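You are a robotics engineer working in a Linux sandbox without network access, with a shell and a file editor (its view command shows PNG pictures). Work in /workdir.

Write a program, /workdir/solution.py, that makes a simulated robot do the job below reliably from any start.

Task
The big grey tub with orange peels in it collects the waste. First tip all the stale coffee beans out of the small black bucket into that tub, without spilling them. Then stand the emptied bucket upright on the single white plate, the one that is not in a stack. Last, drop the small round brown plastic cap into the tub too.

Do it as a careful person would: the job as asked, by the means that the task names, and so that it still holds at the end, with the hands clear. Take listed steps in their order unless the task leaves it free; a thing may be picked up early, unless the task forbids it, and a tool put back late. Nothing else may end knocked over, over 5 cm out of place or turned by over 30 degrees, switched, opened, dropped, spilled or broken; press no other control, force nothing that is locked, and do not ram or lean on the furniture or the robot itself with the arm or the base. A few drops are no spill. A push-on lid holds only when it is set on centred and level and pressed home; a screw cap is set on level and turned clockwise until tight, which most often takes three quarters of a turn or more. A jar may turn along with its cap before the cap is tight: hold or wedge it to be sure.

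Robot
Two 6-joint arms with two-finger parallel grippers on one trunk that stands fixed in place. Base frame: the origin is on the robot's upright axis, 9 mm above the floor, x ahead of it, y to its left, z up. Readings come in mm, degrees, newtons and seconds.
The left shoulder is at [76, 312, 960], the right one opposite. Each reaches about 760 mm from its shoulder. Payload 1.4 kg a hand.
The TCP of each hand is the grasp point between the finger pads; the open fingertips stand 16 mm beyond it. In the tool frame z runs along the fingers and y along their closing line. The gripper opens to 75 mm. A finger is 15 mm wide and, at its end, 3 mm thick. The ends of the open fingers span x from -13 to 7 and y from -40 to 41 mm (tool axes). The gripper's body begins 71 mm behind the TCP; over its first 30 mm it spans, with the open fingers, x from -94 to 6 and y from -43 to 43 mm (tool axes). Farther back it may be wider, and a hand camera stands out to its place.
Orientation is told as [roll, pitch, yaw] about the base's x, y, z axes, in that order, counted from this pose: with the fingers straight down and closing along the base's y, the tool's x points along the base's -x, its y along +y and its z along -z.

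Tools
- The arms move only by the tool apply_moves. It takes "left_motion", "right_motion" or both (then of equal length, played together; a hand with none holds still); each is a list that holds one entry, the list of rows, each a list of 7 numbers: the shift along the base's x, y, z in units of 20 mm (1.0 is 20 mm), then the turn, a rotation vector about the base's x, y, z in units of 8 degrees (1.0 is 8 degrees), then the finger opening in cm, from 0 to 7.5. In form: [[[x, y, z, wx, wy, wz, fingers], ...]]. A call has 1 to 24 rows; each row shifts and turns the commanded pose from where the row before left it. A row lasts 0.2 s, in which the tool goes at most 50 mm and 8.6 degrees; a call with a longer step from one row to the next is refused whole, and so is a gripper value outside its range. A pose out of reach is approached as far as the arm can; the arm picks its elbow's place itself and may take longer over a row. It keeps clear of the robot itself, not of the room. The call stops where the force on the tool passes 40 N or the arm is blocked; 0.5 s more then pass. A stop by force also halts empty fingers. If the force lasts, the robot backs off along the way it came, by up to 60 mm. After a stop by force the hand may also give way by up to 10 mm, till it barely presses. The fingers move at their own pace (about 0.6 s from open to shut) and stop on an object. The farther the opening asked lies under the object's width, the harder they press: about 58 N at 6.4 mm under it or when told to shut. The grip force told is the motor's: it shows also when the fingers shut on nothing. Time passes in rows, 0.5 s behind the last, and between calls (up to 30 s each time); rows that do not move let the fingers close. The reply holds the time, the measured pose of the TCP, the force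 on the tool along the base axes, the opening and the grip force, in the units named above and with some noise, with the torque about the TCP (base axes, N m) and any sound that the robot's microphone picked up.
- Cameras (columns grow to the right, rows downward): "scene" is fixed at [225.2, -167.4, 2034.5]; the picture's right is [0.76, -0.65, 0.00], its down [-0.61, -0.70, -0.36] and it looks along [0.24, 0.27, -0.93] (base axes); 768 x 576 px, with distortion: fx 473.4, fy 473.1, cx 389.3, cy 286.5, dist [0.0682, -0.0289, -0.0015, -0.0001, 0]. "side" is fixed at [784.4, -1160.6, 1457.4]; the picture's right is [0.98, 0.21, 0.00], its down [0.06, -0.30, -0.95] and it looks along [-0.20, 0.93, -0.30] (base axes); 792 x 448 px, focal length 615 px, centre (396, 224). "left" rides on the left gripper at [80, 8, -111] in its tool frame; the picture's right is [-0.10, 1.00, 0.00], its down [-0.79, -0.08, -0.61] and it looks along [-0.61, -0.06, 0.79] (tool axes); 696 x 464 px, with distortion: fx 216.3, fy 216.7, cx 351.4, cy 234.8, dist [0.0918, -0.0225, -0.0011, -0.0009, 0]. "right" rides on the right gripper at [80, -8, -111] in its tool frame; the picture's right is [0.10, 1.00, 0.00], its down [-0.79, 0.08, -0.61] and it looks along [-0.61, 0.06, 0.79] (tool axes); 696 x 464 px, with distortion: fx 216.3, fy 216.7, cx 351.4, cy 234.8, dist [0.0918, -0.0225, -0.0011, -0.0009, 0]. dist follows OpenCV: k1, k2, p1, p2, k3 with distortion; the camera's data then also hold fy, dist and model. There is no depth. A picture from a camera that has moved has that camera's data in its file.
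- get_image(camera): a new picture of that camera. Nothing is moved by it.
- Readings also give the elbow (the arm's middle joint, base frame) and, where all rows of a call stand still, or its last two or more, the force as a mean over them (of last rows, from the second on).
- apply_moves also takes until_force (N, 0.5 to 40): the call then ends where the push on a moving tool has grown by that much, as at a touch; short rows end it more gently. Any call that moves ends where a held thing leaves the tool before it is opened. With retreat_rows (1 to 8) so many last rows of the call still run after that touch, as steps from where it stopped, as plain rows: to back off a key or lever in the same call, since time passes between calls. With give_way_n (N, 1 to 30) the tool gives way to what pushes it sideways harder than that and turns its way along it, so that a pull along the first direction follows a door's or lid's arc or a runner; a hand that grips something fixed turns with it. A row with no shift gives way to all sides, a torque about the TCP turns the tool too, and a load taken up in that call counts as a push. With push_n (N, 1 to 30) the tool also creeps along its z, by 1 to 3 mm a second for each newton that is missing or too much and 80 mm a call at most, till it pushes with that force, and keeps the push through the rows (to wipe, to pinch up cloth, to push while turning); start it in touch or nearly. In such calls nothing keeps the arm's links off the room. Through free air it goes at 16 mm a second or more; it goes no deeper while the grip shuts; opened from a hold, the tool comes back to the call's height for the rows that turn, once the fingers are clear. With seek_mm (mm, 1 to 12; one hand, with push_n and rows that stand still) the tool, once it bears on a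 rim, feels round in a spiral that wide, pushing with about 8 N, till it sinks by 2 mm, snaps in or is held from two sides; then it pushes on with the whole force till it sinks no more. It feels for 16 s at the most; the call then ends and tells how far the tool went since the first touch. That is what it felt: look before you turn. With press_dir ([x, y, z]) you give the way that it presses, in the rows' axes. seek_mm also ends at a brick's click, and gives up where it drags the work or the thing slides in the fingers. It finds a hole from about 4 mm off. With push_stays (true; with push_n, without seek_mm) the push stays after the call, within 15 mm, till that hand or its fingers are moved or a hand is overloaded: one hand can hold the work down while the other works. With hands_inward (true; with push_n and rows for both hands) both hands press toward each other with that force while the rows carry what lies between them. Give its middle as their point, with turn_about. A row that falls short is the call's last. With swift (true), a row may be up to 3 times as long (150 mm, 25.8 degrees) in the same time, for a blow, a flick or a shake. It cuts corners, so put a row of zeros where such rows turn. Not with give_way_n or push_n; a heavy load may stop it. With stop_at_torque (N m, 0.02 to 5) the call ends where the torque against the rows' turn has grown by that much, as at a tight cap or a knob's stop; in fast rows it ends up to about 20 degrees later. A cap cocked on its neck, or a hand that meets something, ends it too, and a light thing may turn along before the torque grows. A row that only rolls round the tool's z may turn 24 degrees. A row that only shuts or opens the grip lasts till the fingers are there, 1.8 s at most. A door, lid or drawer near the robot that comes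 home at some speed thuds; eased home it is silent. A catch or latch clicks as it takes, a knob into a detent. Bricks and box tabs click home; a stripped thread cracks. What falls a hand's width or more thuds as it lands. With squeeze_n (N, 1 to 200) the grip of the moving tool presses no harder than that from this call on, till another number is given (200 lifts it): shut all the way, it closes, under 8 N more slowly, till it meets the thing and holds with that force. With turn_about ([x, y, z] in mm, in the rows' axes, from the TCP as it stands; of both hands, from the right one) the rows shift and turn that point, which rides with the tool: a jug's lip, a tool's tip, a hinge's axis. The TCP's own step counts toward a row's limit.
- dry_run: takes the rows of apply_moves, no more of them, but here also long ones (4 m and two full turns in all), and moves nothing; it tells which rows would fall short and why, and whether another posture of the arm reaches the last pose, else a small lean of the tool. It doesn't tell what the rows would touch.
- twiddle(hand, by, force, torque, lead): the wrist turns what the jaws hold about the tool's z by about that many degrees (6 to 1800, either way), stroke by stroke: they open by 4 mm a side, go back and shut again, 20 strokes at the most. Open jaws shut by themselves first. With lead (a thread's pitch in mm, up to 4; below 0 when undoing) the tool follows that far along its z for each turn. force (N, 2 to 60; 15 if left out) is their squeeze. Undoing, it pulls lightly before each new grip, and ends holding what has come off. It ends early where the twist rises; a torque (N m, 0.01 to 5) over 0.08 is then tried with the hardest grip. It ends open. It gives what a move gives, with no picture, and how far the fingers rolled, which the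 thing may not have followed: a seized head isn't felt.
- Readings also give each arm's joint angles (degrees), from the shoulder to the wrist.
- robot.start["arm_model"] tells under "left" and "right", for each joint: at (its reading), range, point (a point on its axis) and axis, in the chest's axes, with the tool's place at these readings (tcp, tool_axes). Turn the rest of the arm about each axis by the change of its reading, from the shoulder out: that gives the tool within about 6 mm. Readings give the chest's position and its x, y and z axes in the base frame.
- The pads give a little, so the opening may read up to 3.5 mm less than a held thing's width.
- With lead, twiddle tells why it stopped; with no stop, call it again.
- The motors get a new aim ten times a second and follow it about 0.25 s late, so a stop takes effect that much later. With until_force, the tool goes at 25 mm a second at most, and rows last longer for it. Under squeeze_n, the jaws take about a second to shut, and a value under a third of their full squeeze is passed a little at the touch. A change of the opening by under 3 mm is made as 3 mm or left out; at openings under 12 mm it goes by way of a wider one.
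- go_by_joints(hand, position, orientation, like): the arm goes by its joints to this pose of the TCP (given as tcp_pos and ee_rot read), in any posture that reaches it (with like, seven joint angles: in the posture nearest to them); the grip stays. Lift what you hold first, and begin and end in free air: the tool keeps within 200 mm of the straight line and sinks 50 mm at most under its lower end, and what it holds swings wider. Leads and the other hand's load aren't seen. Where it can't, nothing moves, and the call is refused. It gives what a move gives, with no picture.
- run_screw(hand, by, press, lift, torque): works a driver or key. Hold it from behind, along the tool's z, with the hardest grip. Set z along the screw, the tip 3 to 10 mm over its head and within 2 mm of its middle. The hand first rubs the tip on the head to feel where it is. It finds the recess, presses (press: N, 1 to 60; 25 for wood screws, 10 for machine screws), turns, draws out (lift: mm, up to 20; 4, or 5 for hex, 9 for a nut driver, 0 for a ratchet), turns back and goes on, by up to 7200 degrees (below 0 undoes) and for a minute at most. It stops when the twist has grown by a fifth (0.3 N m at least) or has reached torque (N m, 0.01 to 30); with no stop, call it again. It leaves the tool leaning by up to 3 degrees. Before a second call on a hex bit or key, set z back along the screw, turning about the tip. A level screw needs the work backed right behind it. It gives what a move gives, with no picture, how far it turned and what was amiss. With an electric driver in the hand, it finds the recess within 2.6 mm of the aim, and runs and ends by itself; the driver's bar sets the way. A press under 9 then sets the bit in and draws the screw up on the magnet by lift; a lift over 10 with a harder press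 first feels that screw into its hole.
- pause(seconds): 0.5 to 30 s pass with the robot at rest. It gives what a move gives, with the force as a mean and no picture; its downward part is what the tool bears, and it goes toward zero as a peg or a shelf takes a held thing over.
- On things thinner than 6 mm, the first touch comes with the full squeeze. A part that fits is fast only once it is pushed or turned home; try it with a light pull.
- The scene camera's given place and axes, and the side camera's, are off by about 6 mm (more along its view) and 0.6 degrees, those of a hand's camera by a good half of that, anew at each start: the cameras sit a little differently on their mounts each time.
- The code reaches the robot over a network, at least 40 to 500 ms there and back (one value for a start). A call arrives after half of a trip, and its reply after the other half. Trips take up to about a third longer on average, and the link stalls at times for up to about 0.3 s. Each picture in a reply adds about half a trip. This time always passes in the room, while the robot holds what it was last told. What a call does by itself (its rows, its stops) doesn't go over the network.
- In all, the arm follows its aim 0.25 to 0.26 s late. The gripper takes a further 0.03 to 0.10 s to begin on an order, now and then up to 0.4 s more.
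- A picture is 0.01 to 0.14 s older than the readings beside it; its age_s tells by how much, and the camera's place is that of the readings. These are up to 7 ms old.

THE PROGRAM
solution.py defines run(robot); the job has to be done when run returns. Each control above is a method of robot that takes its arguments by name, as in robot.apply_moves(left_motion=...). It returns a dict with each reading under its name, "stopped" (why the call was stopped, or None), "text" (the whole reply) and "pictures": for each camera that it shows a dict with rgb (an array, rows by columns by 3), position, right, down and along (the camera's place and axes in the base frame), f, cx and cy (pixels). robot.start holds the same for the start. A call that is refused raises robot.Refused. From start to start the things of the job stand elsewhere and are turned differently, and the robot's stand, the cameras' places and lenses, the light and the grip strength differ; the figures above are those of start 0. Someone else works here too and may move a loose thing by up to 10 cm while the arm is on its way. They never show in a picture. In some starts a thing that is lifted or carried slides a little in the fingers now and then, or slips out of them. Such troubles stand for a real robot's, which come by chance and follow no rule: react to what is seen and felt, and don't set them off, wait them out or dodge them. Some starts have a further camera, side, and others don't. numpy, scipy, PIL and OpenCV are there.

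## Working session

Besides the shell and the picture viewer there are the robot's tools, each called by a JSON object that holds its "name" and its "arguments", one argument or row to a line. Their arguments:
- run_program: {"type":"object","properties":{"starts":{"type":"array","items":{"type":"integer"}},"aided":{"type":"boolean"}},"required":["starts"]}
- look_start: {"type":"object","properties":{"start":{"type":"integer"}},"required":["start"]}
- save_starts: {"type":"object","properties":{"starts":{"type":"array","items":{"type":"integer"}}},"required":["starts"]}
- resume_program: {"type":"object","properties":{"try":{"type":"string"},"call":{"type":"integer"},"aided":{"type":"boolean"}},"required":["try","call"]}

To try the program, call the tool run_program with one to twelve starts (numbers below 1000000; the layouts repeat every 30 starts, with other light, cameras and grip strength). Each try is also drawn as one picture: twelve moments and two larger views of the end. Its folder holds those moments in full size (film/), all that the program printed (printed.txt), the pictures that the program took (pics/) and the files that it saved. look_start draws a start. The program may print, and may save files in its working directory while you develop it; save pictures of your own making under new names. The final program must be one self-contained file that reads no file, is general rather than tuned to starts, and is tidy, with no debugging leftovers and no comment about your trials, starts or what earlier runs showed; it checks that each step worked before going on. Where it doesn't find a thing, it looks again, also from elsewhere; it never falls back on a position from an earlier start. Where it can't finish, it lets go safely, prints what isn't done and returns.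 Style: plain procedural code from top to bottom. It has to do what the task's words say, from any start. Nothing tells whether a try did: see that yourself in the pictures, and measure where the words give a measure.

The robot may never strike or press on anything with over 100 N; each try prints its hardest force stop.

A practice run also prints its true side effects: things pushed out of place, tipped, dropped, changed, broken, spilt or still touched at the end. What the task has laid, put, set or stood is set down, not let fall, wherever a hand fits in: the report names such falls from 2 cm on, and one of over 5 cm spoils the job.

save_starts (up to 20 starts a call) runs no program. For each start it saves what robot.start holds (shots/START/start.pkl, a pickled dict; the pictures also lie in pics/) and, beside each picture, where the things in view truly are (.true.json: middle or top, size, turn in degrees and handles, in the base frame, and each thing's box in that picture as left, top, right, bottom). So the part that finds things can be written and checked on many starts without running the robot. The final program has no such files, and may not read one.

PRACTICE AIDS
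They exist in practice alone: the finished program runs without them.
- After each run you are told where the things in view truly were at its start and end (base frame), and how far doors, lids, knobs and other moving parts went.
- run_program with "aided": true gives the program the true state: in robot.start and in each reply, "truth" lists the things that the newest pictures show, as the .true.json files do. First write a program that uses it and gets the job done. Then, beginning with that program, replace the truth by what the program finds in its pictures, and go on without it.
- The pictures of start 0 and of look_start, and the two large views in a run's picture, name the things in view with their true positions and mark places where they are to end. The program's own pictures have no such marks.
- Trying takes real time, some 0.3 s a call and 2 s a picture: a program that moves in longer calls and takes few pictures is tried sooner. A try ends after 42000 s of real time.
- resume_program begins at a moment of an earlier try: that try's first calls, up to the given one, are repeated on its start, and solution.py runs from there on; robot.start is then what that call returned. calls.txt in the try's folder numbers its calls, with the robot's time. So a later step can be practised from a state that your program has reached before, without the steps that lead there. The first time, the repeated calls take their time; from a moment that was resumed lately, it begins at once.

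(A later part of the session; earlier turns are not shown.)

```bash
cd /workdir && ls -la . src runs && cat build.py && cat src/a_head.py src/b_scene.py
```

```text
.:
total 136
drwxr-xr-x  8 agent agent  4096 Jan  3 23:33 .
drwxr-xr-x 22 root  root   4096 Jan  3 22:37 ..
-rw-r--r--  1 agent agent   238 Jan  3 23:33 build.py
-rw-r--r--  1 agent agent   670 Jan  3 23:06 crop.py
-rw-r--r--  1 agent agent   544 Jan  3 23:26 dbg1.py
-rw-r--r--  1 agent agent  2206 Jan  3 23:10 exp1.py
-rw-r--r--  1 agent agent  1488 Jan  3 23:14 exp2.py
-rw-r--r--  1 agent agent   757 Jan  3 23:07 kin0.py
-rw-r--r--  1 agent agent  2757 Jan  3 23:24 lib0.py
-rw-r--r--  1 agent agent   552 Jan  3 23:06 mont.py
-rw-r--r--  1 agent agent   589 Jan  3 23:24 ortho.py
drwxr-xr-x  2 agent agent  4096 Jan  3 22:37 pics
drwxr-xr-x  5 agent agent  4096 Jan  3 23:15 runs
-rw-r--r--  1 agent agent   689 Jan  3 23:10 sheet.py
drwxr-xr-x 42 agent agent  4096 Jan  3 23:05 shots
-rw-r--r--  1 agent agent 37771 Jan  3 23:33 solution.py
drwxr-xr-x  2 agent agent  4096 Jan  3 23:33 src
drwxr-xr-x  3 agent agent  4096 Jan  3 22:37 start0
-rw-r--r--  1 agent agent  1605 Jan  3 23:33 t_fit.py
-rw-r--r--  1 agent agent  1488 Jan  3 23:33 t_plan.py
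-rw-r--r--  1 agent agent  1404 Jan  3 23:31 t_prof.py
-rw-r--r--  1 agent agent   965 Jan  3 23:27 t_scene.py
-rw-r--r--  1 agent agent   682 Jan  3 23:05 tab.py
-rw-r--r--  1 agent agent   612 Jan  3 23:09 util.py
drwxr-xr-x  2 agent agent  4096 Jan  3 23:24 v

runs:
total 20
drwxr-xr-x 5 agent agent 4096 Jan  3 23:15 .
drwxr-xr-x 8 agent agent 4096 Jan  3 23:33 ..
drwxr-xr-x 4 agent agent 4096 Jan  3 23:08 003_start2
drwxr-xr-x 4 agent agent 4096 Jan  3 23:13 004_start6
drwxr-xr-x 4 agent agent 4096 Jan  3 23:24 005_start16

src:
total 60
drwxr-xr-x 2 agent agent 4096 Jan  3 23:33 .
drwxr-xr-x 8 agent agent 4096 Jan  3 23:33 ..
-rw-r--r-- 1 agent agent 2947 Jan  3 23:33 a_head.py
-rw-r--r-- 1 agent agent 7203 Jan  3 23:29 b_scene.py
-rw-r--r-- 1 agent agent 4642 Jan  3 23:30 c_hand.py
-rw-r--r-- 1 agent agent 9252 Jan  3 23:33 d_plan.py
-rw-r--r-- 1 agent agent 5911 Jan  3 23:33 e_move.py
-rw-r--r-- 1 agent agent 5593 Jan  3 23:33 f_job.py
-rw-r--r-- 1 agent agent 2223 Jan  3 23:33 z_dev.py
import glob,sys
final=len(sys.argv)>1
s=''.join(open(f).read() for f in sorted(glob.glob('src/*.py')) if not(final and 'z_dev' in f))
if final: s=''.join(l for l in s.splitlines(True) if '# DEV' not in l)
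open('solution.py','w').write(s)
"""Tip the beans from the bucket into the tub, stand the bucket on the plate, drop the cap into the tub.

The left arm pours and fetches the cap; the right arm stands the bucket on the plate. The bucket is
wider than the gripper, so a hand pinches the wall of its collar. Lengths are in mm, angles in degrees.
"""
from itertools import product
from types import SimpleNamespace

import cv2
import numpy as np
from scipy.spatial.transform import Rotation

UP = np.array([0.0, 0.0, 1.0])
FINGERS_DOWN = np.diag([-1.0, 1.0, -1.0])
ARM_BASE = {"left": np.array([60.0, 300.0, 960.0]), "right": np.array([60.0, -300.0, 960.0])}
UPPER_ARM, FOREARM = 264.0, 252.3

# The worktop's nominal height only seeds the search; each hand measures it with its own camera.
WORKTOP = 880.0
BUCKET_RADIUS, BUCKET_HEIGHT = 71.0, 118.0
TUB_HALF, TUB_HEIGHT = np.array([230.0, 180.0]), 160.0
PLATE_HALF, PLATE_HEIGHT = np.array([98.0, 93.0]), 22.0
CAP_RADIUS, CAP_HEIGHT = 19.5, 18.0

# Round things: each wall from (radius, height) to (radius, height), and the radii of the top's edges.
BUCKET = {"walls": (((71.0, -2.0), (70.6, -39.3)), ((58.5, -40.0), (44.0, -117.0))), "top": (70.2, 65.3)}
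CAP = {"walls": (((19.3, -1.0), (19.3, -18.0)),), "top": (18.8,)}

OPEN_FOR_WALL, OPEN_FOR_CAP = 44.0, 68.0
# Wrist pitch, yaw and roll that swing the bucket under the hand till its mouth faces down.
TIPPING = ((-10, 10, -30), (-15, 20, -60), (-10, 30, -88), (0, 38, -103), (18, 50, -104), (36, 60, -104))


class Trouble(Exception):
    """A step that cannot be carried out."""


# ---------------------------------------------------------------- geometry

def turn(axes, degrees):
    return Rotation.from_euler(axes, degrees, degrees=True).as_matrix()


def spin(vector):
    return Rotation.from_rotvec(vector, degrees=True).as_matrix()


def unit(v):
    return v / (np.linalg.norm(v, axis=-1, keepdims=True) + 1e-9)


def apart(a, b):
    """Distance as seen from above."""
    return np.linalg.norm(np.asarray(a)[..., :2] - np.asarray(b)[..., :2], axis=-1)


def bearing(v):
    return np.degrees(np.arctan2(v[1], v[0]))


def ring(count):
    """Unit vectors round a level circle."""
    angle = np.arange(count) * 2 * np.pi / count
    return np.stack([np.cos(angle), np.sin(angle), np.zeros(count)], axis=1)


def project(picture, points):
    """Pixels at which a camera sees these points."""
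    rel = np.asarray(points, float) - picture["position"]
    depth = np.maximum(rel @ picture["along"], 1.0)
    x, y = rel @ picture["right"] / depth, rel @ picture["down"] / depth
    k1, k2, p1, p2, _ = picture.get("dist", np.zeros(5))
    r2 = np.minimum(x * x + y * y, 4.0)
    gain = 1 + k1 * r2 + k2 * r2 * r2
    u = x * gain + 2 * p1 * x * y + p2 * (r2 + 2 * x * x)
    v = y * gain + 2 * p2 * x * y + p1 * (r2 + 2 * y * y)
    return np.stack([picture["cx"] + picture["f"] * u,
                     picture["cy"] + picture.get("fy", picture["f"]) * v], axis=-1)


# ---------------------------------------------------------------- the scene camera

def top_view(picture, height, step):
    """The picture redrawn on a level plane: colours, the plane's points, and which of them are in view."""
    x, y = np.meshgrid(np.arange(200, 1050, step), np.arange(-700, 800, step), indexing="ij")
    points = np.stack([x, y, np.full(x.shape, height)], axis=-1)
    pixels = project(picture, points).astype(np.float32)
    rgb = cv2.remap(picture["rgb"].astype(np.float32), pixels, None, cv2.INTER_LINEAR,
                    borderMode=cv2.BORDER_REPLICATE)
    return rgb, points, in_view(picture, pixels)


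def in_view(picture, pixels):
    rows, columns = picture["rgb"].shape[:2]
    return np.all((pixels > 2) & (pixels < [columns - 3, rows - 3]), axis=-1)


def lightness(rgb):
    return np.log(rgb.astype(np.float32).mean(axis=2) + 20)


def edge_field(image, blur, faint):
    """Direction in which the image rises, of length near 1 on any edge that is more than faint."""
    field = np.stack(np.gradient(cv2.GaussianBlur(image, (0, 0), blur)), axis=-1)
    return field / np.sqrt((field ** 2).sum(axis=-1, keepdims=True) + faint ** 2)


def correlate(image, offsets, weights):
    """At each pixel, the weighted mean of the image over these offsets."""
    cells = np.round(offsets).astype(int)
    reach = np.abs(cells).max()
    kernel = np.zeros((2 * reach + 1, 2 * reach + 1), np.float32)
    np.add.at(kernel, tuple((cells + reach).T), weights / len(cells))
    return cv2.filter2D(image.astype(np.float32), -1, kernel, borderType=cv2.BORDER_CONSTANT)


def round_match(field, offsets):
    """How well each pixel is the middle of a round outline that is brighter outside than inside."""
    normals = unit(offsets)
    return sum(correlate(field[..., i], offsets, normals[:, i]) for i in range(2))


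def disc_mean(image, radius):
    kernel = cv2.getStructuringElement(cv2.MORPH_ELLIPSE, (2 * int(radius) + 1,) * 2).astype(np.float32)
    return cv2.filter2D(image.astype(np.float32), -1, kernel / kernel.sum())


def peak(score, points):
    cell = np.unravel_index(np.argmax(score), score.shape)
    return float(score[cell]), points[cell]


def balanced(rgb):
    """Colours with the camera's cast taken out."""
    lit = rgb[(rgb.mean(axis=2) > 40) & (rgb.max(axis=2) < 240)].astype(np.float32)
    return rgb / np.median(lit / lit.mean(axis=1, keepdims=True), axis=0)


def warmth(rgb):
    """0 for grey, rising toward 1 for brown and orange."""
    red, _, blue = np.moveaxis(cv2.GaussianBlur(balanced(rgb), (0, 0), 0.8), 2, 0)
    return (red - blue) / (red + blue + 30)


def find_bucket(picture, floor):
    """Middle of the rim of the upright bucket that stands at this height."""
    rgb, points, seen = top_view(picture, floor + BUCKET_HEIGHT, 2.0)
    field = edge_field(lightness(rgb), 1.0, 0.04) * seen[..., None]
    circle = ring(180)[:, :2]
    outline = sum(round_match(field, circle * radius / 2.0) for radius in (BUCKET_RADIUS, BUCKET_RADIUS - 7)) / 2
    grey = rgb.mean(axis=2)
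    inside, around = disc_mean(grey, 25), correlate(grey, circle * 48, np.ones(len(circle)))
    score, place = peak(outline * (inside < 0.7 * around), points)
    LOG.append(("bucket", score))  # DEV
    return place if score > 0.4 else None


def find_plate(picture, floor):
    """Middle of the white plate whose outline has its true size on the worktop, as no stack's top has."""
    rgb, points, seen = top_view(picture, floor + PLATE_HEIGHT, 2.0)
    field = edge_field(lightness(rgb), 1.0, 0.05) * seen[..., None]
    oval = ring(240) * [*PLATE_HALF / 2.0, 0]
    outline = np.max([-round_match(field, (oval @ turn("z", yaw))[:, :2]) for yaw in range(0, 180, 20)], axis=0)
    score, place = peak(outline, points)
    LOG.append(("plate", score))  # DEV
    return place if score > 0.3 else None


def find_tub(picture, floor):
    """Middle of the rim and yaw of the bluish grey tub that has orange peel on its floor."""
    rgb, points, seen = top_view(picture, floor + 20, 3.0)
    orange = (warmth(rgb) > 0.5) & (rgb[..., 0] > 100) & seen
    peel = points[cv2.morphologyEx(orange.astype(np.uint8), cv2.MORPH_OPEN, np.ones((3, 3), np.uint8)) > 0]
    if len(peel) < 100:
        return None
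    peel = peel[apart(peel, np.median(peel, axis=0)) < 190][:, :2]
    rgb, points, seen = top_view(picture, floor + TUB_HEIGHT, 3.0)
    shade = edge_field(lightness(rgb), 0.8, 0.04) * seen[..., None]
    tint = edge_field(np.minimum(warmth(rgb), 0.06), 0.8, 0.006) * seen[..., None]
    run_along = np.linspace(-0.9, 0.9, 100)
    best_score, best = 0.25, None
    for yaw in np.arange(-90, 90, 1.5):
        axes = turn("z", yaw)[:2, :2].T
        low, high = np.percentile(peel @ axes.T, [4, 96], axis=0)
        middles = points[..., :2] @ axes.T
        holds_peel = np.all((middles > high - TUB_HALF + 75) & (middles < low + TUB_HALF - 75), axis=-1)
        if not holds_peel.any():
            continue
        outline = 0
        for i, sign in ((0, 1), (0, -1), (1, 1), (1, -1)):
            outward = sign * axes[i].astype(np.float32)
            side = outward * (TUB_HALF[i] - 1) + np.outer(run_along, axes[1 - i]) * TUB_HALF[1 - i]
            brighter, warmer = shade @ outward, tint @ outward
            evidence = np.maximum(np.maximum(brighter, -0.8 * brighter), warmer) ** 3
            # The far side counts less, since a shelf's edge may hide it and pass for it.
            outline = outline + correlate(evidence, side / 3.0, np.full(100, 0.25 - 0.17 * outward[0]))
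        score, place = peak(cv2.GaussianBlur(outline, (0, 0), 1.0) * holds_peel, points)
        if score > best_score:
            best_score, best = score, {"rim": place, "yaw": yaw}
    LOG.append(("tub", best_score))  # DEV
    return best


def tub_gap(tub, points):
    """How far points lie outside the tub's rim as seen from above; negative inside it."""
    beyond = np.abs((points - tub["rim"]) @ turn("z", tub["yaw"]))[..., :2] - TUB_HALF
    return np.linalg.norm(np.maximum(beyond, 0), axis=-1) + np.minimum(beyond.max(axis=-1), 0)


def find_cap(picture, floor, tub):
    """Middle of the small brown spot outside the tub."""
    rgb, points, seen = top_view(picture, floor + 0.7 * CAP_HEIGHT, 2.0)
    sight = picture["position"] - points
    warm = warmth(rgb) * seen * (tub_gap(tub, points + sight * (TUB_HEIGHT - 13) / sight[..., 2:]) > 0)
    around = correlate(np.abs(warm), ring(60)[:, :2] * (CAP_RADIUS + 10) / 2.0, np.ones(60))
    score, place = peak(disc_mean(warm, CAP_RADIUS / 2.0) - 1.5 * around, points)
    LOG.append(("cap", score))  # DEV
    LOG.append(("cap2", peak((disc_mean(warm, CAP_RADIUS / 2.0) - 1.5 * around) * (apart(points, place) > 50), points)[0]))  # DEV
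    return place if score > 0.1 else None


def find_glasses(picture, floor):
    """Points at which there is green glass."""
    rgb, points, seen = top_view(picture, floor + 70, 4.0)
    red, green, blue = np.moveaxis(cv2.GaussianBlur(balanced(rgb), (0, 0), 1.5), 2, 0)
    tinted = ((green - red) / (green + red + 30) > 0.03) & (green > blue) & seen
    return points[cv2.morphologyEx(tinted.astype(np.uint8), cv2.MORPH_OPEN, np.ones((4, 4), np.uint8)) > 0]
```

```bash
cd /workdir && cat src/c_hand.py src/d_plan.py
```

```text
# ---------------------------------------------------------------- the hand cameras

def outline(shape, eye):
    """Points on the visible edges of a round thing, with each edge's direction and its way outward.

    The thing's origin is the middle of its top; eye is the camera's place in the thing's axes.
    """
    radial = ring(72)
    tangent = np.cross(UP, radial)
    edges = []
    for index, ((r_top, z_top), (r_foot, z_foot)) in enumerate(shape["walls"]):
        r_eye = r_top + (eye[2] - z_top) * (r_top - r_foot) / (z_top - z_foot)
        facing = radial @ eye > r_eye
        circles = [(r_foot, z_foot, facing)]
        if index == 0:
            circles += [(r, 0.0, (facing & (r == shape["top"][0])) | (eye[2] > 8)) for r in shape["top"]]
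        edges += [np.stack([radial * r + z * UP, tangent, radial], axis=1)[shown] for r, z, shown in circles]
        for side in (-1, 1):
            out = turn("z", bearing(eye) + side * np.degrees(np.arccos(min(r_eye / np.hypot(*eye[:2]), 1))))[:, 0]
            top, foot = out * r_top + z_top * UP, out * r_foot + z_foot * UP
            edges.append([[point, unit(top - foot), out] for point in np.linspace(top, foot, 14)[1:-1]])
    edges = np.concatenate(edges)
    points, (r_brim, z_brim) = edges[:, 0], shape["walls"][0][1]
    share = (z_brim - points[:, 2]) / (eye[2] - points[:, 2] + 1e-9)
    under_brim = (points[:, 2] < z_brim) & (eye[2] > z_brim)
    return edges[~(under_brim & (apart(points + share[:, None] * (eye - points), UP) < r_brim))]


def clear_of_gripper(picture, tcp, axes, opening):
    """Mask of the pixels in a hand's picture that show neither its fingers nor its body."""
    mask = np.zeros(picture["rgb"].shape[:2], np.uint8)
    mask[3:-3, 3:-3] = 1
    parts = [[(x, y, z) for x in (-94, 7) for y in (-45, 45) for z in (-58, -110)]]
    for side in (-1, 1):
        corners = ((7, -1, 17), (7, 5, 17), (-7, -1, 17), (8, -1, -62), (8, 26, -62), (8, 26, -48), (-90, -1, -55))
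        parts.append([(x, side * (opening / 2 + y), z) for x, y, z in corners])
    for part in parts:
        pixels = project(picture, tcp + np.array(part) @ axes.T).astype(np.int32)
        cv2.fillConvexPoly(mask, cv2.convexHull(pixels), 0)
    return cv2.erode(mask, np.ones((5, 5), np.uint8)) > 0


def fit_outline(picture, field, usable, shape, top, axes, spread, tilt_spread):
    """Pose of a round thing whose edges best match the picture's, searched round a guess.

    Returns the middle of its top, its axes and the match from 0 to 1.
    """
    directions = ring(24)[:, :2].astype(np.float32)
    rising = np.moveaxis(field @ directions.T, 2, 0)
    evidence = np.maximum(rising, -0.9 * rising) ** 5 * usable
    last_pixel = np.array(usable.shape[::-1]) - 1
    rng = np.random.default_rng(0)
    scale = np.array([spread] * 3 + [tilt_spread] * 2)
    poses = rng.normal(size=(6000, 5))
    for blur in (5.0, 3.0, 1.6, 0.8):
        size = 2 * int(blur) + 1
        maps = np.stack([cv2.GaussianBlur(cv2.dilate(cv2.GaussianBlur(e, (0, 0), 0.5 + blur / 4), np.ones((size, size))),
                                          (0, 0), blur) for e in evidence])
        for _ in range(5):
            tops = top + poses[:, :3] * spread
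            turns = axes @ spin(np.pad(poses[:, 3:] * tilt_spread, ((0, 0), (0, 1))))
            middle, middle_axes = tops.mean(axis=0), turns.mean(axis=0)
            edges = outline(shape, (picture["position"] - middle) @ middle_axes)
            points, runs, outs = np.moveaxis(edges @ middle_axes.T, 1, 0)
            pixels = project(picture, middle + points)
            normal = (project(picture, middle + points + runs) - pixels)[:, ::-1] * [1, -1]
            normal *= np.sign(((project(picture, middle + points + outs) - pixels) * normal).sum(axis=1))[:, None]
            bins = np.argmax(normal[:, ::-1] @ directions.T, axis=1)
            pixels = project(picture, tops[:, None] + edges[:, 0] @ turns.transpose(0, 2, 1))
            u, v = np.moveaxis(np.clip(np.round(pixels), 0, last_pixel).astype(int), 2, 0)
            shown = usable[v, u]
            match = (maps[bins, v, u] * shown).sum(axis=1) / np.maximum(shown.sum(axis=1), 0.7 * len(edges))
            order = np.argsort(0.002 * (poses ** 2).sum(axis=1) - match)[:60]
            best = poses[order]
            poses = np.vstack([best, rng.choice(best, 700) + rng.multivariate_normal(
                np.zeros(5), 0.3 * np.cov(best.T) + np.diag((0.15 * blur / scale) ** 2), 700)])
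    LOG.append(("fit", match[order[0]], pixels[order[0]], shown[order[0]]))  # DEV
    return tops[order[:20]].mean(axis=0), turns[order[0]], match[order[0]]


# ---------------------------------------------------------------- planning
# A pose is the TCP's place and a matrix whose columns are the tool's axes.

def leaning(heading, lean):
    """Tool axes with the fingers raised by lean from straight down toward a heading."""
    return turn("z", heading) @ turn("y", -lean) @ FINGERS_DOWN


def wrist_axes(azimuth, pitch, yaw, roll):
    return leaning(azimuth, 90 + pitch) @ turn("x", -yaw) @ turn("z", roll)


def posture(hand, tcp, axes):
    """The arm's azimuth, the place of its first wrist joint, and whether the joints allow this pose."""
    wrist = tcp - axes @ [44, 0, 166] - ARM_BASE[hand]
    azimuth = bearing(wrist)
    forward, sideways, upward = axes[:, 2] @ turn("z", azimuth)
    pitch, yaw = bearing([forward, upward]), np.degrees(np.arcsin(sideways))
    roll = bearing(axes[:, 0] @ wrist_axes(azimuth, pitch, yaw, 0))
    joint = np.array([np.hypot(*wrist[:2]) - 20, wrist[2]]) - 74 * unit(np.array([forward, upward]))
    span = np.linalg.norm(joint)
    corner = np.degrees(np.arccos(np.clip((FOREARM ** 2 + span ** 2 - UPPER_ARM ** 2) / (2 * FOREARM * span), -1, 1)))
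    bend = bearing(joint) - corner - 13.8 - pitch
    allowed = 150 < span < 511 and abs(bend) < 80 and abs(yaw) < 75 and abs(roll) < 106
    return azimuth, ARM_BASE[hand] + turn("z", azimuth) @ [joint[0] + 20, 0, joint[1]], allowed


def reachable(hand, poses):
    """Whether the arm can take these poses, with the command raised to make up for its sag."""
    return all(posture(hand, tcp + 20 * UP, axes)[2] for tcp, axes in poses)


def hand_balls(hand, tcp, axes, opening):
    """Middles and radii of balls that cover the camera, the wrist and the fingers."""
    balls = [(80, 0, -111, 22), (35, 0, -111, 14), (-44, 0, -125, 33), (-44, 0, -166, 36)]
    for side, (x, y, z, radius) in product((-1, 1), ((0, 1, 10, 5), (-10, 3, -20, 12), (-10, 8, -62, 17), (-78, 8, -65, 17))):
        balls.append((x, side * (opening / 2 + y), z, radius))
    balls = np.array(balls)
    return np.vstack([tcp + balls[:, :3] @ axes.T, posture(hand, tcp, axes)[1]]), np.append(balls[:, 3], 45)


def clearance(job, hand, poses, opening, bucket=None):
    """Least room that a hand on its way through these poses leaves to the tub, the glasses and a bucket."""
    stations = [hand_balls(hand, tcp, axes, opening) for tcp, axes in poses]
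    middles = np.concatenate([np.linspace(a[0], b[0], 5) for a, b in zip(stations, stations[1:])]) - job.shift[hand]
    obstacles = [(tub_gap(job.tub, middles), TUB_HEIGHT), (glass_gap(job, middles), 90)]
    if bucket is not None:
        obstacles.append((apart(middles, bucket) - BUCKET_RADIUS, BUCKET_HEIGHT + 10))
    gaps = [np.maximum(gap, middles[..., 2] - WORKTOP - height) for gap, height in obstacles]
    return np.min(gaps - stations[0][1])


def glass_gap(job, points):
    return apart(points[..., None, :], job.glasses[::4]).min(axis=-1, initial=1000.0)


def perch(hand, azimuth):
    """A drawn-in pose above all that stands on the worktop."""
    return ARM_BASE[hand] + turn("z", azimuth) @ [280, 0, 200], leaning(azimuth, 48)


def raised(pose, back, up):
    """The pose lifted and drawn back against its heading."""
    tcp, axes = pose
    return tcp + up * UP + back * unit(np.cross(UP, axes[:, 1])), axes


def wall_grip(rim, heading, lean):
    """Pose that pinches the collar's right side, short of the ledge inside it and with the palm off the rim."""
    sin, cos = np.sin(np.radians(lean)), np.cos(np.radians(lean))
    tip_depth = min(27.0, 71 * cos - 7)
    return rim + turn("z", heading) @ [2, -66, 6 * sin + 16 * cos - tip_depth], leaning(heading, lean)


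def plan_wall_grip(job, hand, bucket):
    """Heading and least lean with which a hand gets at the bucket; None if there is none."""
    rim = bucket + job.shift[hand]
    leans = (54, 57, 60, 63, 66, 69, 72, 75) if hand == "left" else (45, 50, 54, 57, 60, 63, 66, 69, 72, 75)
    for room, lean, swing in product((22, 10, 0), leans, (-15, -25, -5, -35, 5, -45, 15)):
        heading = bearing(rim - ARM_BASE[hand]) + swing
        grip = wall_grip(rim, heading, lean)
        way = [raised(grip, 80, 125), raised(grip, 25, 50), raised(grip, 0, 15), grip]
        if reachable(hand, way) and clearance(job, hand, way, OPEN_FOR_WALL) > room:
            return heading, lean
    return None


def bucket_points(pose, hold):
    """Points on the rim, the collar's lower edge and the foot of the held bucket."""
    (tcp, axes), (rim, bucket_axes) = pose, hold
    own = np.vstack([ring(24) * radius + height * UP for wall in BUCKET["walls"] for radius, height in wall])
    return tcp + (rim + own @ bucket_axes.T) @ axes.T


def plan_standing(job, hand, hold, place):
    """Pose in which the held bucket stands upright with its rim at this place; None if there is none."""
    rim = place + job.shift[hand]
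    upright = Rotation.align_vectors([UP, [0, 1, 0]], [hold[1][:, 2], [0, 1, 0]], weights=[1000, 1])[0].as_matrix()
    for room, swing in product((22, 8), (-15, -25, -5, -35, 5, -45, 15)):
        axes = turn("z", bearing(rim - ARM_BASE[hand]) + swing) @ upright
        pose = rim - axes @ hold[0], axes
        way = [raised(pose, 80, 125), raised(pose, 25, 50), pose]
        if reachable(hand, way) and clearance(job, hand, way, OPEN_FOR_WALL) > room:
            return pose
    return None


def carried(hand, pose, hold, height):
    """The pose raised till the bucket's foot is at this height, tilted back only as far as the reach asks."""
    tcp, axes = pose
    for tilt in range(0, 41, 4):
        tilted = spin(-tilt * unit(axes[:, 1] * [1, 1, 0])) @ axes
        pose = tcp + (height - bucket_points((tcp, tilted), hold)[:, 2].min()) * UP, tilted
        if reachable(hand, [raised(pose, 0, 10)]):
            break
    return pose


def free_place(job, giver, hold, taker):
    """A clear place on the worktop where one hand can stand the bucket, as near the next hand as need be."""
    shares = np.array([s for s in product(np.arange(0, 0.9, 0.06), repeat=2) if sum(s) <= 1])
    places = job.bucket + shares @ (np.array([job.plate, job.cap]) - job.bucket) * [1, 1, 0]
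    clear = ((tub_gap(job.tub, places) > BUCKET_RADIUS + 30) & (glass_gap(job, places) > BUCKET_RADIUS + 35)
             & (apart(places, job.plate) > 168) & (apart(places, job.cap) > 92))
    cost = np.maximum(apart(places, ARM_BASE[taker]), 600) + 0.2 * apart(places, job.bucket)
    for place in places[clear][np.argsort(cost[clear])]:
        if plan_standing(job, giver, hold, place) is not None:
            return place
    return job.bucket


def plan_tipping(job, hold):
    """Poses of the left hand that empty the bucket over the tub's middle, all of it staying above the rim."""
    rim = job.tub["rim"] + job.shift["left"]
    outward = unit((rim - ARM_BASE["left"]) * [1, 1, 0])
    for beyond in (0, 20, -20, 40, -40, 60, -60, 80, -80, 100, -100):
        poses = []
        for angles in TIPPING:
            azimuth = bearing(outward)
            for _ in range(12):
                axes = wrist_axes(azimuth, *angles)
                tcp = rim + beyond * outward - axes @ hold[0]
                azimuth = (azimuth + posture("left", tcp, axes)[0]) / 2
            middles, radii = hand_balls("left", tcp, axes, 30)
            lowest = min((middles[:, 2] - radii).min(), bucket_points((tcp, axes), hold)[:, 2].min() + 15)
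            poses.append((tcp + (rim[2] + 30 - lowest) * UP, axes))
        if reachable("left", poses):
            LOG.append(("beyond", beyond))  # DEV
            return poses
    raise Trouble("the tub is out of reach for tipping")


def cap_way(top, heading, lean):
    """Poses from high above the cap down to the grip round it."""
    grip = top + turn("z", heading) @ [-4, 0, 2], leaning(heading, lean)
    return [(raised(grip, 70, 205)[0], leaning(heading, lean + 15)), raised(grip, 20, 55), grip]


def plan_cap_grip(job):
    """Hand, heading and lean for picking up the cap."""
    for room, hand, lean, swing in product((22, 10, 0, -12), ARM_BASE, range(20, 51, 5), (0, 15, -15, 30, -30, 45, -45)):
        top = np.append(job.cap[:2], WORKTOP + CAP_HEIGHT) + job.shift[hand]
        heading = bearing(top - ARM_BASE[hand]) + swing
        way = cap_way(top, heading, lean)
        if reachable(hand, way) and clearance(job, hand, way, OPEN_FOR_CAP, job.bucket) > room and plan_drop(job, hand):
            return hand, heading, lean
    raise Trouble("no hand gets at the cap")


def plan_drop(job, hand):
    """Pose for letting go of the cap well inside the tub's rim; None if there is none."""
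    rim = job.tub["rim"] + job.shift[hand]
    outward = unit((rim - ARM_BASE[hand]) * [1, 1, 0])
    for short, lean in product(range(30, 200, 20), range(35, 86, 10)):
        axes = leaning(bearing(outward), lean)
        tcp = rim - short * outward
        middles, radii = hand_balls(hand, tcp, axes, OPEN_FOR_CAP)
        floors = rim[2] + np.where(tub_gap(job.tub, middles - job.shift[hand]) + radii < -70, -60, 30)
        pose = tcp + (floors - middles[:, 2] + radii).max() * UP, axes
        if tub_gap(job.tub, tcp - job.shift[hand]) < -70 and reachable(hand, [raised(pose, 70, 110), pose]):
            return pose
    return None
```

```bash
cd /workdir && cat src/e_move.py src/f_job.py src/z_dev.py t_plan.py
```

```text
# ---------------------------------------------------------------- moving

def pose_of(job, hand):
    return np.array(job.reading[hand + "_tcp_pos"]), turn("xyz", job.reading[hand + "_ee_rot"]) @ FINGERS_DOWN


def width_of(job, hand):
    return job.reading[hand + "_gripper_width"]


def send(job, hand, steps):
    """Play steps of shift and turn; a call that is stopped is a trouble."""
    rows = [[*map(float, step[:3] / 20), *map(float, step[3:] / 8), job.opening[hand] / 10] for step in steps]
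    for first in range(0, len(rows), 24):
        job.reading = job.robot.apply_moves(**{hand + "_motion": [rows[first:first + 24]]})
        dev_reply(job, hand)  # DEV
        if job.reading["stopped"]:
            raise Trouble(f"the {hand} hand was stopped: {job.reading['stopped']}")


def move(job, hand, poses, pace=28.0, turn_pace=6.5):
    """Go through poses. Steps count from the measured pose, so the arm's present sag is made up for."""
    steps = []
    for (tcp, axes), (next_tcp, next_axes) in zip([pose_of(job, hand)] + poses, poses):
        shift, rotation = next_tcp - tcp, Rotation.from_matrix(next_axes @ axes.T).as_rotvec(degrees=True)
        count = int(max(np.linalg.norm(shift) / pace, np.linalg.norm(rotation) / turn_pace)) + 1
        steps += [np.append(shift, rotation) / count] * count
    send(job, hand, steps)
    dev_err(job, hand, poses[-1])  # DEV
    if np.linalg.norm(pose_of(job, hand)[0] - poses[-1][0]) > 60:
        raise Trouble(f"the {hand} hand fell short of its aim")


def settle(job, hand, pose, within=3.0, pace=12.0):
    """Go to a pose and work off what the soft joints leave."""
    for _ in range(4):
        move(job, hand, [pose], pace)
        if np.linalg.norm(pose_of(job, hand)[0] - pose[0]) < within:
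            break


def set_fingers(job, hand, opening):
    job.opening[hand] = opening
    send(job, hand, [np.zeros(6)])


def swing_to(job, hand, azimuth):
    """Poses that draw the arm in and swing it round to an azimuth."""
    now = posture(hand, *pose_of(job, hand))[0]
    return [perch(hand, a) for a in np.linspace(now, azimuth, 2 + int(abs(azimuth - now) / 25))]


def reach_out(job, hand, pose):
    move(job, hand, swing_to(job, hand, posture(hand, *pose)[0]) + [pose])


def park(job, hand):
    """Take a hand up and out of the scene camera's view of the work."""
    tcp, axes = pose_of(job, hand)
    rise = WORKTOP + job.shift[hand][2] + TUB_HEIGHT + 50 - tcp[2]
    if rise > 25:
        inward = (ARM_BASE[hand] - tcp) * [1, 1, 0]
        back = np.clip(np.linalg.norm(inward) - 235, 0, 0.6 * rise)
        tilt = 12 if axes[2, 2] < -0.97 else 0
        move(job, hand, [(tcp + rise * UP + back * unit(inward), spin(tilt * np.cross(UP, unit(inward))) @ axes)])
    move(job, hand, swing_to(job, hand, 50 if hand == "left" else -50))


# ---------------------------------------------------------------- looking

def take_picture(job, camera):
    return dev_picture(job, camera)  # DEV
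    return job.robot.get_image(camera=camera)["pictures"][camera]


def survey(job, *names):
    """Find the named things afresh with the scene camera, failing that with the side camera."""
    finders = {"tub": find_tub, "bucket": find_bucket, "plate": find_plate,
               "cap": lambda picture, floor: find_cap(picture, floor, job.tub)}
    missing = list(names)
    for camera in ["scene", "scene"] + [c for c in ["side"] if c in job.robot.start["pictures"]]:
        picture = take_picture(job, camera)
        if camera == "scene":
            job.glasses = find_glasses(picture, WORKTOP)
        for name in list(missing):
            found = finders[name](picture, WORKTOP)
            dev_found(job, name, found)  # DEV
            if found is None:
                break
            setattr(job, name, found)
            missing.remove(name)
        if not missing:
            return picture
    raise Trouble(f"the {missing[0]} is not to be seen")


def sight_bucket(job, hand, rim, axes, spread, tilt_spread):
    """The bucket's rim and axes as a hand's camera shows them, in the terms of that hand's readings."""
    picture = take_picture(job, hand)
    usable = clear_of_gripper(picture, *pose_of(job, hand), width_of(job, hand))
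    field = edge_field(lightness(picture["rgb"]), 1.2, 0.02)
    for widen in (1, 2):
        found, found_axes, match = fit_outline(picture, field, usable, BUCKET, rim, axes, spread * widen, tilt_spread * widen)
        dev_fit(job, hand, picture, "bucket", rim, axes, spread, tilt_spread, found, found_axes, match)  # DEV
        if match > 0.42:
            return found, found_axes
    raise Trouble(f"the {hand} hand does not see the bucket where it should be")


def sight_hold(job, hand, hold):
    """The held bucket's rim and axes in the tool's frame."""
    if width_of(job, hand) < 1.5:
        raise Trouble("the bucket has left the fingers")
    tcp, axes = pose_of(job, hand)
    rim, bucket_axes = sight_bucket(job, hand, tcp + axes @ hold[0], axes @ hold[1], 8, 5)
    hold = (rim - tcp) @ axes, axes.T @ bucket_axes
    dev_hold(job, hand, hold)  # DEV
    return hold


def grip_depth(hold):
    """How far the fingertips reach below the bucket's rim."""
    return (hold[0] - [6, 0, 16]) @ hold[1][:, 2]


def sight_cap(job, hand, top, spread):
    """The middle of the cap's top as a hand's camera shows it, in the terms of that hand's readings."""
    picture = take_picture(job, hand)
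    usable = clear_of_gripper(picture, *pose_of(job, hand), width_of(job, hand))
    field = edge_field(-np.minimum(warmth(picture["rgb"]), 0.3), 1.0, 0.03)
    found, found_axes, match = fit_outline(picture, field, usable, CAP, top, np.eye(3), spread, 3)
    dev_fit(job, hand, picture, "cap", top, np.eye(3), spread, 3, found, found_axes, match)  # DEV
    if match < 0.2:
        raise Trouble(f"the {hand} hand does not see the cap where it should be")
    return found


# ---------------------------------------------------------------- the bucket

def pick_bucket(job, hand):
    """Pinch the bucket's wall and lift it a little."""
    plan = plan_wall_grip(job, hand, job.bucket)
    if plan is None:
        raise Trouble(f"the {hand} hand does not get at the bucket")
    print("plan", hand, plan)  # DEV
    rim = job.bucket + job.shift[hand]
    job.opening[hand] = OPEN_FOR_WALL
    reach_out(job, hand, raised(wall_grip(rim, *plan), 80, 125))
    rim, axes = sight_bucket(job, hand, rim, np.eye(3), 22, 4)
    settle(job, hand, raised(wall_grip(rim, *plan), 25, 55), 6, 20)
    rim, axes = sight_bucket(job, hand, rim, axes, 10, 3)
    settle(job, hand, raised(wall_grip(rim, *plan), 0, 4), 4)
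    rim, axes = sight_bucket(job, hand, rim, axes, 6, 3)
    job.shift[hand] = rim - job.bucket
    for higher in (0, 4, 8):
        settle(job, hand, raised(wall_grip(rim, *plan), 0, higher), 2.5)
        set_fingers(job, hand, 0)
        if width_of(job, hand) < 7.5:
            break
        set_fingers(job, hand, OPEN_FOR_WALL)
        rim, axes = sight_bucket(job, hand, rim, axes, 6, 3)
    else:
        raise Trouble("the fingers do not shut cleanly on the bucket's wall")
    tcp, tool = pose_of(job, hand)
    job.hold = (rim - tcp) @ tool, tool.T @ axes
    settle(job, hand, carried(hand, (tcp, tool), job.hold, rim[2] - BUCKET_HEIGHT + 25), 8, 8)
    job.hold = sight_hold(job, hand, job.hold)


def stand_bucket(job, hand, place):
    pose = plan_standing(job, hand, job.hold, place)
    if pose is None:
        raise Trouble("no reach")
    floor = place[2] + job.shift[hand][2] - BUCKET_HEIGHT
    settle(job, hand, carried(hand, pose, job.hold, floor + 40), 5, 20)
    job.hold = sight_hold(job, hand, job.hold)
    pose = plan_standing(job, hand, job.hold, place) or pose
    take_picture(job, "scene")  # DEV
    settle(job, hand, raised(pose, 0, 14))
    lag = 0.0
    for step in (16, 6, 6, 6, 6, 6, 6):
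        before = pose_of(job, hand)[0][2]
        send(job, hand, [np.append(-step / 3 * UP, np.zeros(3))] * 3)
        lag += step - (before - pose_of(job, hand)[0][2])
        print("   down", step, round(lag, 1), round(pose_of(job, hand)[0][2] - pose[0][2], 1), job.reading[hand + "_wrist_force"], job.reading[hand + "_ft_torque"], dev_truth(job.reading, "table bin"))  # DEV
        if lag > 12:
            break
    send(job, hand, [np.append(4 * UP, np.zeros(3))])
    set_fingers(job, hand, 34)
    print("   opened", pose_of(job, hand)[0] - pose[0], dev_truth(job.reading, "table bin"))  # DEV
    pose = pose_of(job, hand)
    move(job, hand, [raised(pose, 25, 60), raised(pose, 85, 135)], 15)
    park(job, hand)


def tip_beans(job):
    pick_bucket(job, "left")
    height = job.tub["rim"][2] + job.shift["left"][2] + 40
    start = pose_of(job, "left")
    move(job, "left", [carried("left", start, job.hold, h) for h in (height - 90, height)], 20, 4)
    job.hold = sight_hold(job, "left", job.hold)
    poses = plan_tipping(job, job.hold)
    move(job, "left", [raised(poses[0], 0, 25)], 20, 4)
    take_picture(job, "scene")  # DEV
    move(job, "left", poses[1:2], 12, 4)
    for pose in poses[2:]:
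        move(job, "left", [pose], 10, 2.5)
        take_picture(job, "scene")  # DEV
        take_picture(job, "side")  # DEV
    move(job, "left", poses[-2:0:-1] + [raised(poses[0], 0, 35)])
    take_picture(job, "scene")  # DEV
    job.hold = sight_hold(job, "left", job.hold)
    place = free_place(job, "left", job.hold, "right")
    pose = plan_standing(job, "left", job.hold, place)
    move(job, "left", [carried("left", pose, job.hold, h) for h in (height, height - 80)], 20, 5)
    stand_bucket(job, "left", place)


def bucket_to_plate(job):
    survey(job, "tub", "bucket", "plate", "cap")
    pick_bucket(job, "right")
    place = np.append(job.plate[:2], WORKTOP + BUCKET_HEIGHT + 6)
    height = WORKTOP + job.shift["right"][2] + 55
    pose = plan_standing(job, "right", job.hold, place)
    move(job, "right", [carried("right", p, job.hold, height) for p in (pose_of(job, "right"), pose)], 18, 4)
    stand_bucket(job, "right", place)


def drop_cap(job):
    survey(job, "tub", "bucket", "plate", "cap")
    hand, heading, lean = plan_cap_grip(job)
    print("cap plan", hand, heading, lean)  # DEV
    top = np.append(job.cap[:2], WORKTOP + CAP_HEIGHT) + job.shift[hand]
    job.opening[hand] = OPEN_FOR_CAP
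    way = cap_way(top, heading, lean)
    reach_out(job, hand, way[0])
    settle(job, hand, way[1], 8, 20)
    top = sight_cap(job, hand, top, 12)
    settle(job, hand, raised(cap_way(top, heading, lean)[2], 0, 22))
    top = sight_cap(job, hand, top, 6)
    way = cap_way(top, heading, lean)
    settle(job, hand, way[2])
    sight_cap(job, hand, top, 6)  # DEV
    set_fingers(job, hand, 0)
    move(job, hand, way[1::-1], 20)
    take_picture(job, hand)  # DEV
    pose = plan_drop(job, hand)
    move(job, hand, [raised(pose, 70, 110), pose], 22)
    set_fingers(job, hand, OPEN_FOR_CAP)
    take_picture(job, hand)  # DEV
    park(job, hand)
    take_picture(job, "scene")  # DEV


def run(robot):
    job = SimpleNamespace(robot=robot, reading=robot.start, hold=None,
                          opening={hand: OPEN_FOR_WALL for hand in ARM_BASE},
                          shift={hand: np.zeros(3) for hand in ARM_BASE})
    try:
        for hand in ARM_BASE:
            park(job, hand)
        survey(job, "tub", "bucket", "plate", "cap")
        tip_beans(job)
        bucket_to_plate(job)
        drop_cap(job)
    except Trouble as trouble:
        print("Not done:", trouble)


import pickle
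LOG = []
SEEN = set()
COUNT = [0]
np.set_printoptions(precision=1, suppress=True, linewidth=200)
_print = print
_out = []
def print(*a):
    with open('log.txt', 'a') as f: _print(*a, file=f)
    if isinstance(a[0], str) and a[0][:1].isupper(): _print(*a)
def dev_truth(r, name):
    t = [t for t in r.get('truth', []) if t['name'] == name]
    return (t[0]['centre'], t[0].get('tilt'), t[0].get('foot_top_z')) if t else ''
def dev_reply(job, hand):
    r = job.reading
    for k in r:
        if k not in job.robot.start and 'allow' not in k and 'mean' not in k and 'tcp' not in k and '_' not in k and 'chest' not in k and k != 'time': print('  !!', r['time'], k, r[k])
def dev_err(job, hand, pose):
    q, Q = pose_of(job, hand); r = job.reading
    print('  mv', r['time'], hand, q, 'err', q - pose[0], Rotation.from_matrix(Q @ pose[1].T).as_rotvec(degrees=True), 'F', r[hand + '_wrist_force'], 'w', width_of(job, hand), np.round(r[hand + '_joint angles']).astype(int)[[0, 1, 3, 4, 5, 6]])
def dev_picture(job, camera):
    r = job.robot.get_image(camera=camera)
    job.last = r
    print('  pic', camera, dev_truth(r, 'table bin'), dev_truth(r, 'lid'))
    return r['pictures'][camera]
def dev_found(job, name, found):
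    print('found', name, found, [(n, round(float(v), 2)) for n, v, *_ in LOG[-2:]])
def dev_fit(job, hand, picture, name, top, axes, spread, tilt, found, found_axes, match):
    COUNT[0] += 1
    print('fit', COUNT[0], name, hand, found, 'moved', found - top, 'tilt', np.degrees(found_axes[:2, 2]), 'match %.2f' % match)
    im = (255 * (picture['rgb'][:, :, ::-1] / 255.) ** .65).astype(np.uint8).copy()
    for q, s in zip(*LOG[-1][2:]):
        if s: cv2.circle(im, tuple(q.round().astype(int)), 1, (0, 0, 255), -1)
    cv2.imwrite('fit%02d.jpg' % COUNT[0], im[::-1, ::-1])
    pickle.dump(dict(picture=picture, name=name, hand=hand, top=top, axes=axes, spread=spread, tilt=tilt, found=found, found_axes=found_axes, match=match, pose=pose_of(job, hand), width=width_of(job, hand)), open('fit%02d.pkl' % COUNT[0], 'wb'))
def dev_hold(job, hand, hold):
    print('hold', hand, hold[0], 'up', (hold[1][:, 2] * 100).round(), 'depth %.1f' % grip_depth(hold), 'w', width_of(job, hand))
import json,glob,time,builtins
from solution import *
print=builtins.print
for s in range(30):
    T={t['name']:t for f in glob.glob(f'shots/{s}/pics/*.true.json') for t in json.load(open(f))['things']}
    d=pickle.load(open(f'shots/{s}/start.pkl','rb'))
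    P=lambda n,h:np.array([*T[n]['centre'][:2],880.+h])
    job=SimpleNamespace(shift={h:np.array([0,0,15.]) for h in ARM_BASE},tub=dict(rim=P('bussing tub',160),yaw=T['bussing tub']['yaw']),bucket=P('table bin',118),plate=P('breakfast plate',22),cap=P('lid',13),glasses=find_glasses(d['pictures']['scene'],880.))
    t=time.time()
    pl=plan_wall_grip(job,'left',job.bucket);pr=plan_wall_grip(job,'right',job.bucket)
    rim=job.bucket+job.shift['left'];g=wall_grip(rim,*pl);hold=((rim-g[0])@g[1],g[1].T)
    c=[carried('left',g,hold,h) for h in (920,1005,1095)]
    try: tp=plan_tipping(job,hold);b=LOG[-1][1];tl=[int(np.degrees(np.arccos((p[1]@hold[1])[2,2]))) for p in tp];gap=max(tub_gap(job.tub,bucket_points(p,hold)).max() for p in tp);ok=reachable('left',c+[raised(tp[0],0,35)])
    except Trouble: b=tl=None
    fp=free_place(job,'left',hold,'right');pr2=plan_wall_grip(job,'right',fp)
    cp=plan_cap_grip(job);dr=plan_drop(job,cp[0])
    print(s,'L',int(pl[0]),pl[1],'R',pr and pr[1],'->',pr2 and pr2[1],(fp-job.bucket)[:2].round(),'direct',plan_standing(job,'left',hold,P('breakfast plate',124)) is not None,'tip',b,tl[-1],int(gap),ok,'cap',cp[0],int(cp[1]),cp[2],(dr[0]-job.tub['rim']).round(),'%.1f'%(time.time()-t))
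```

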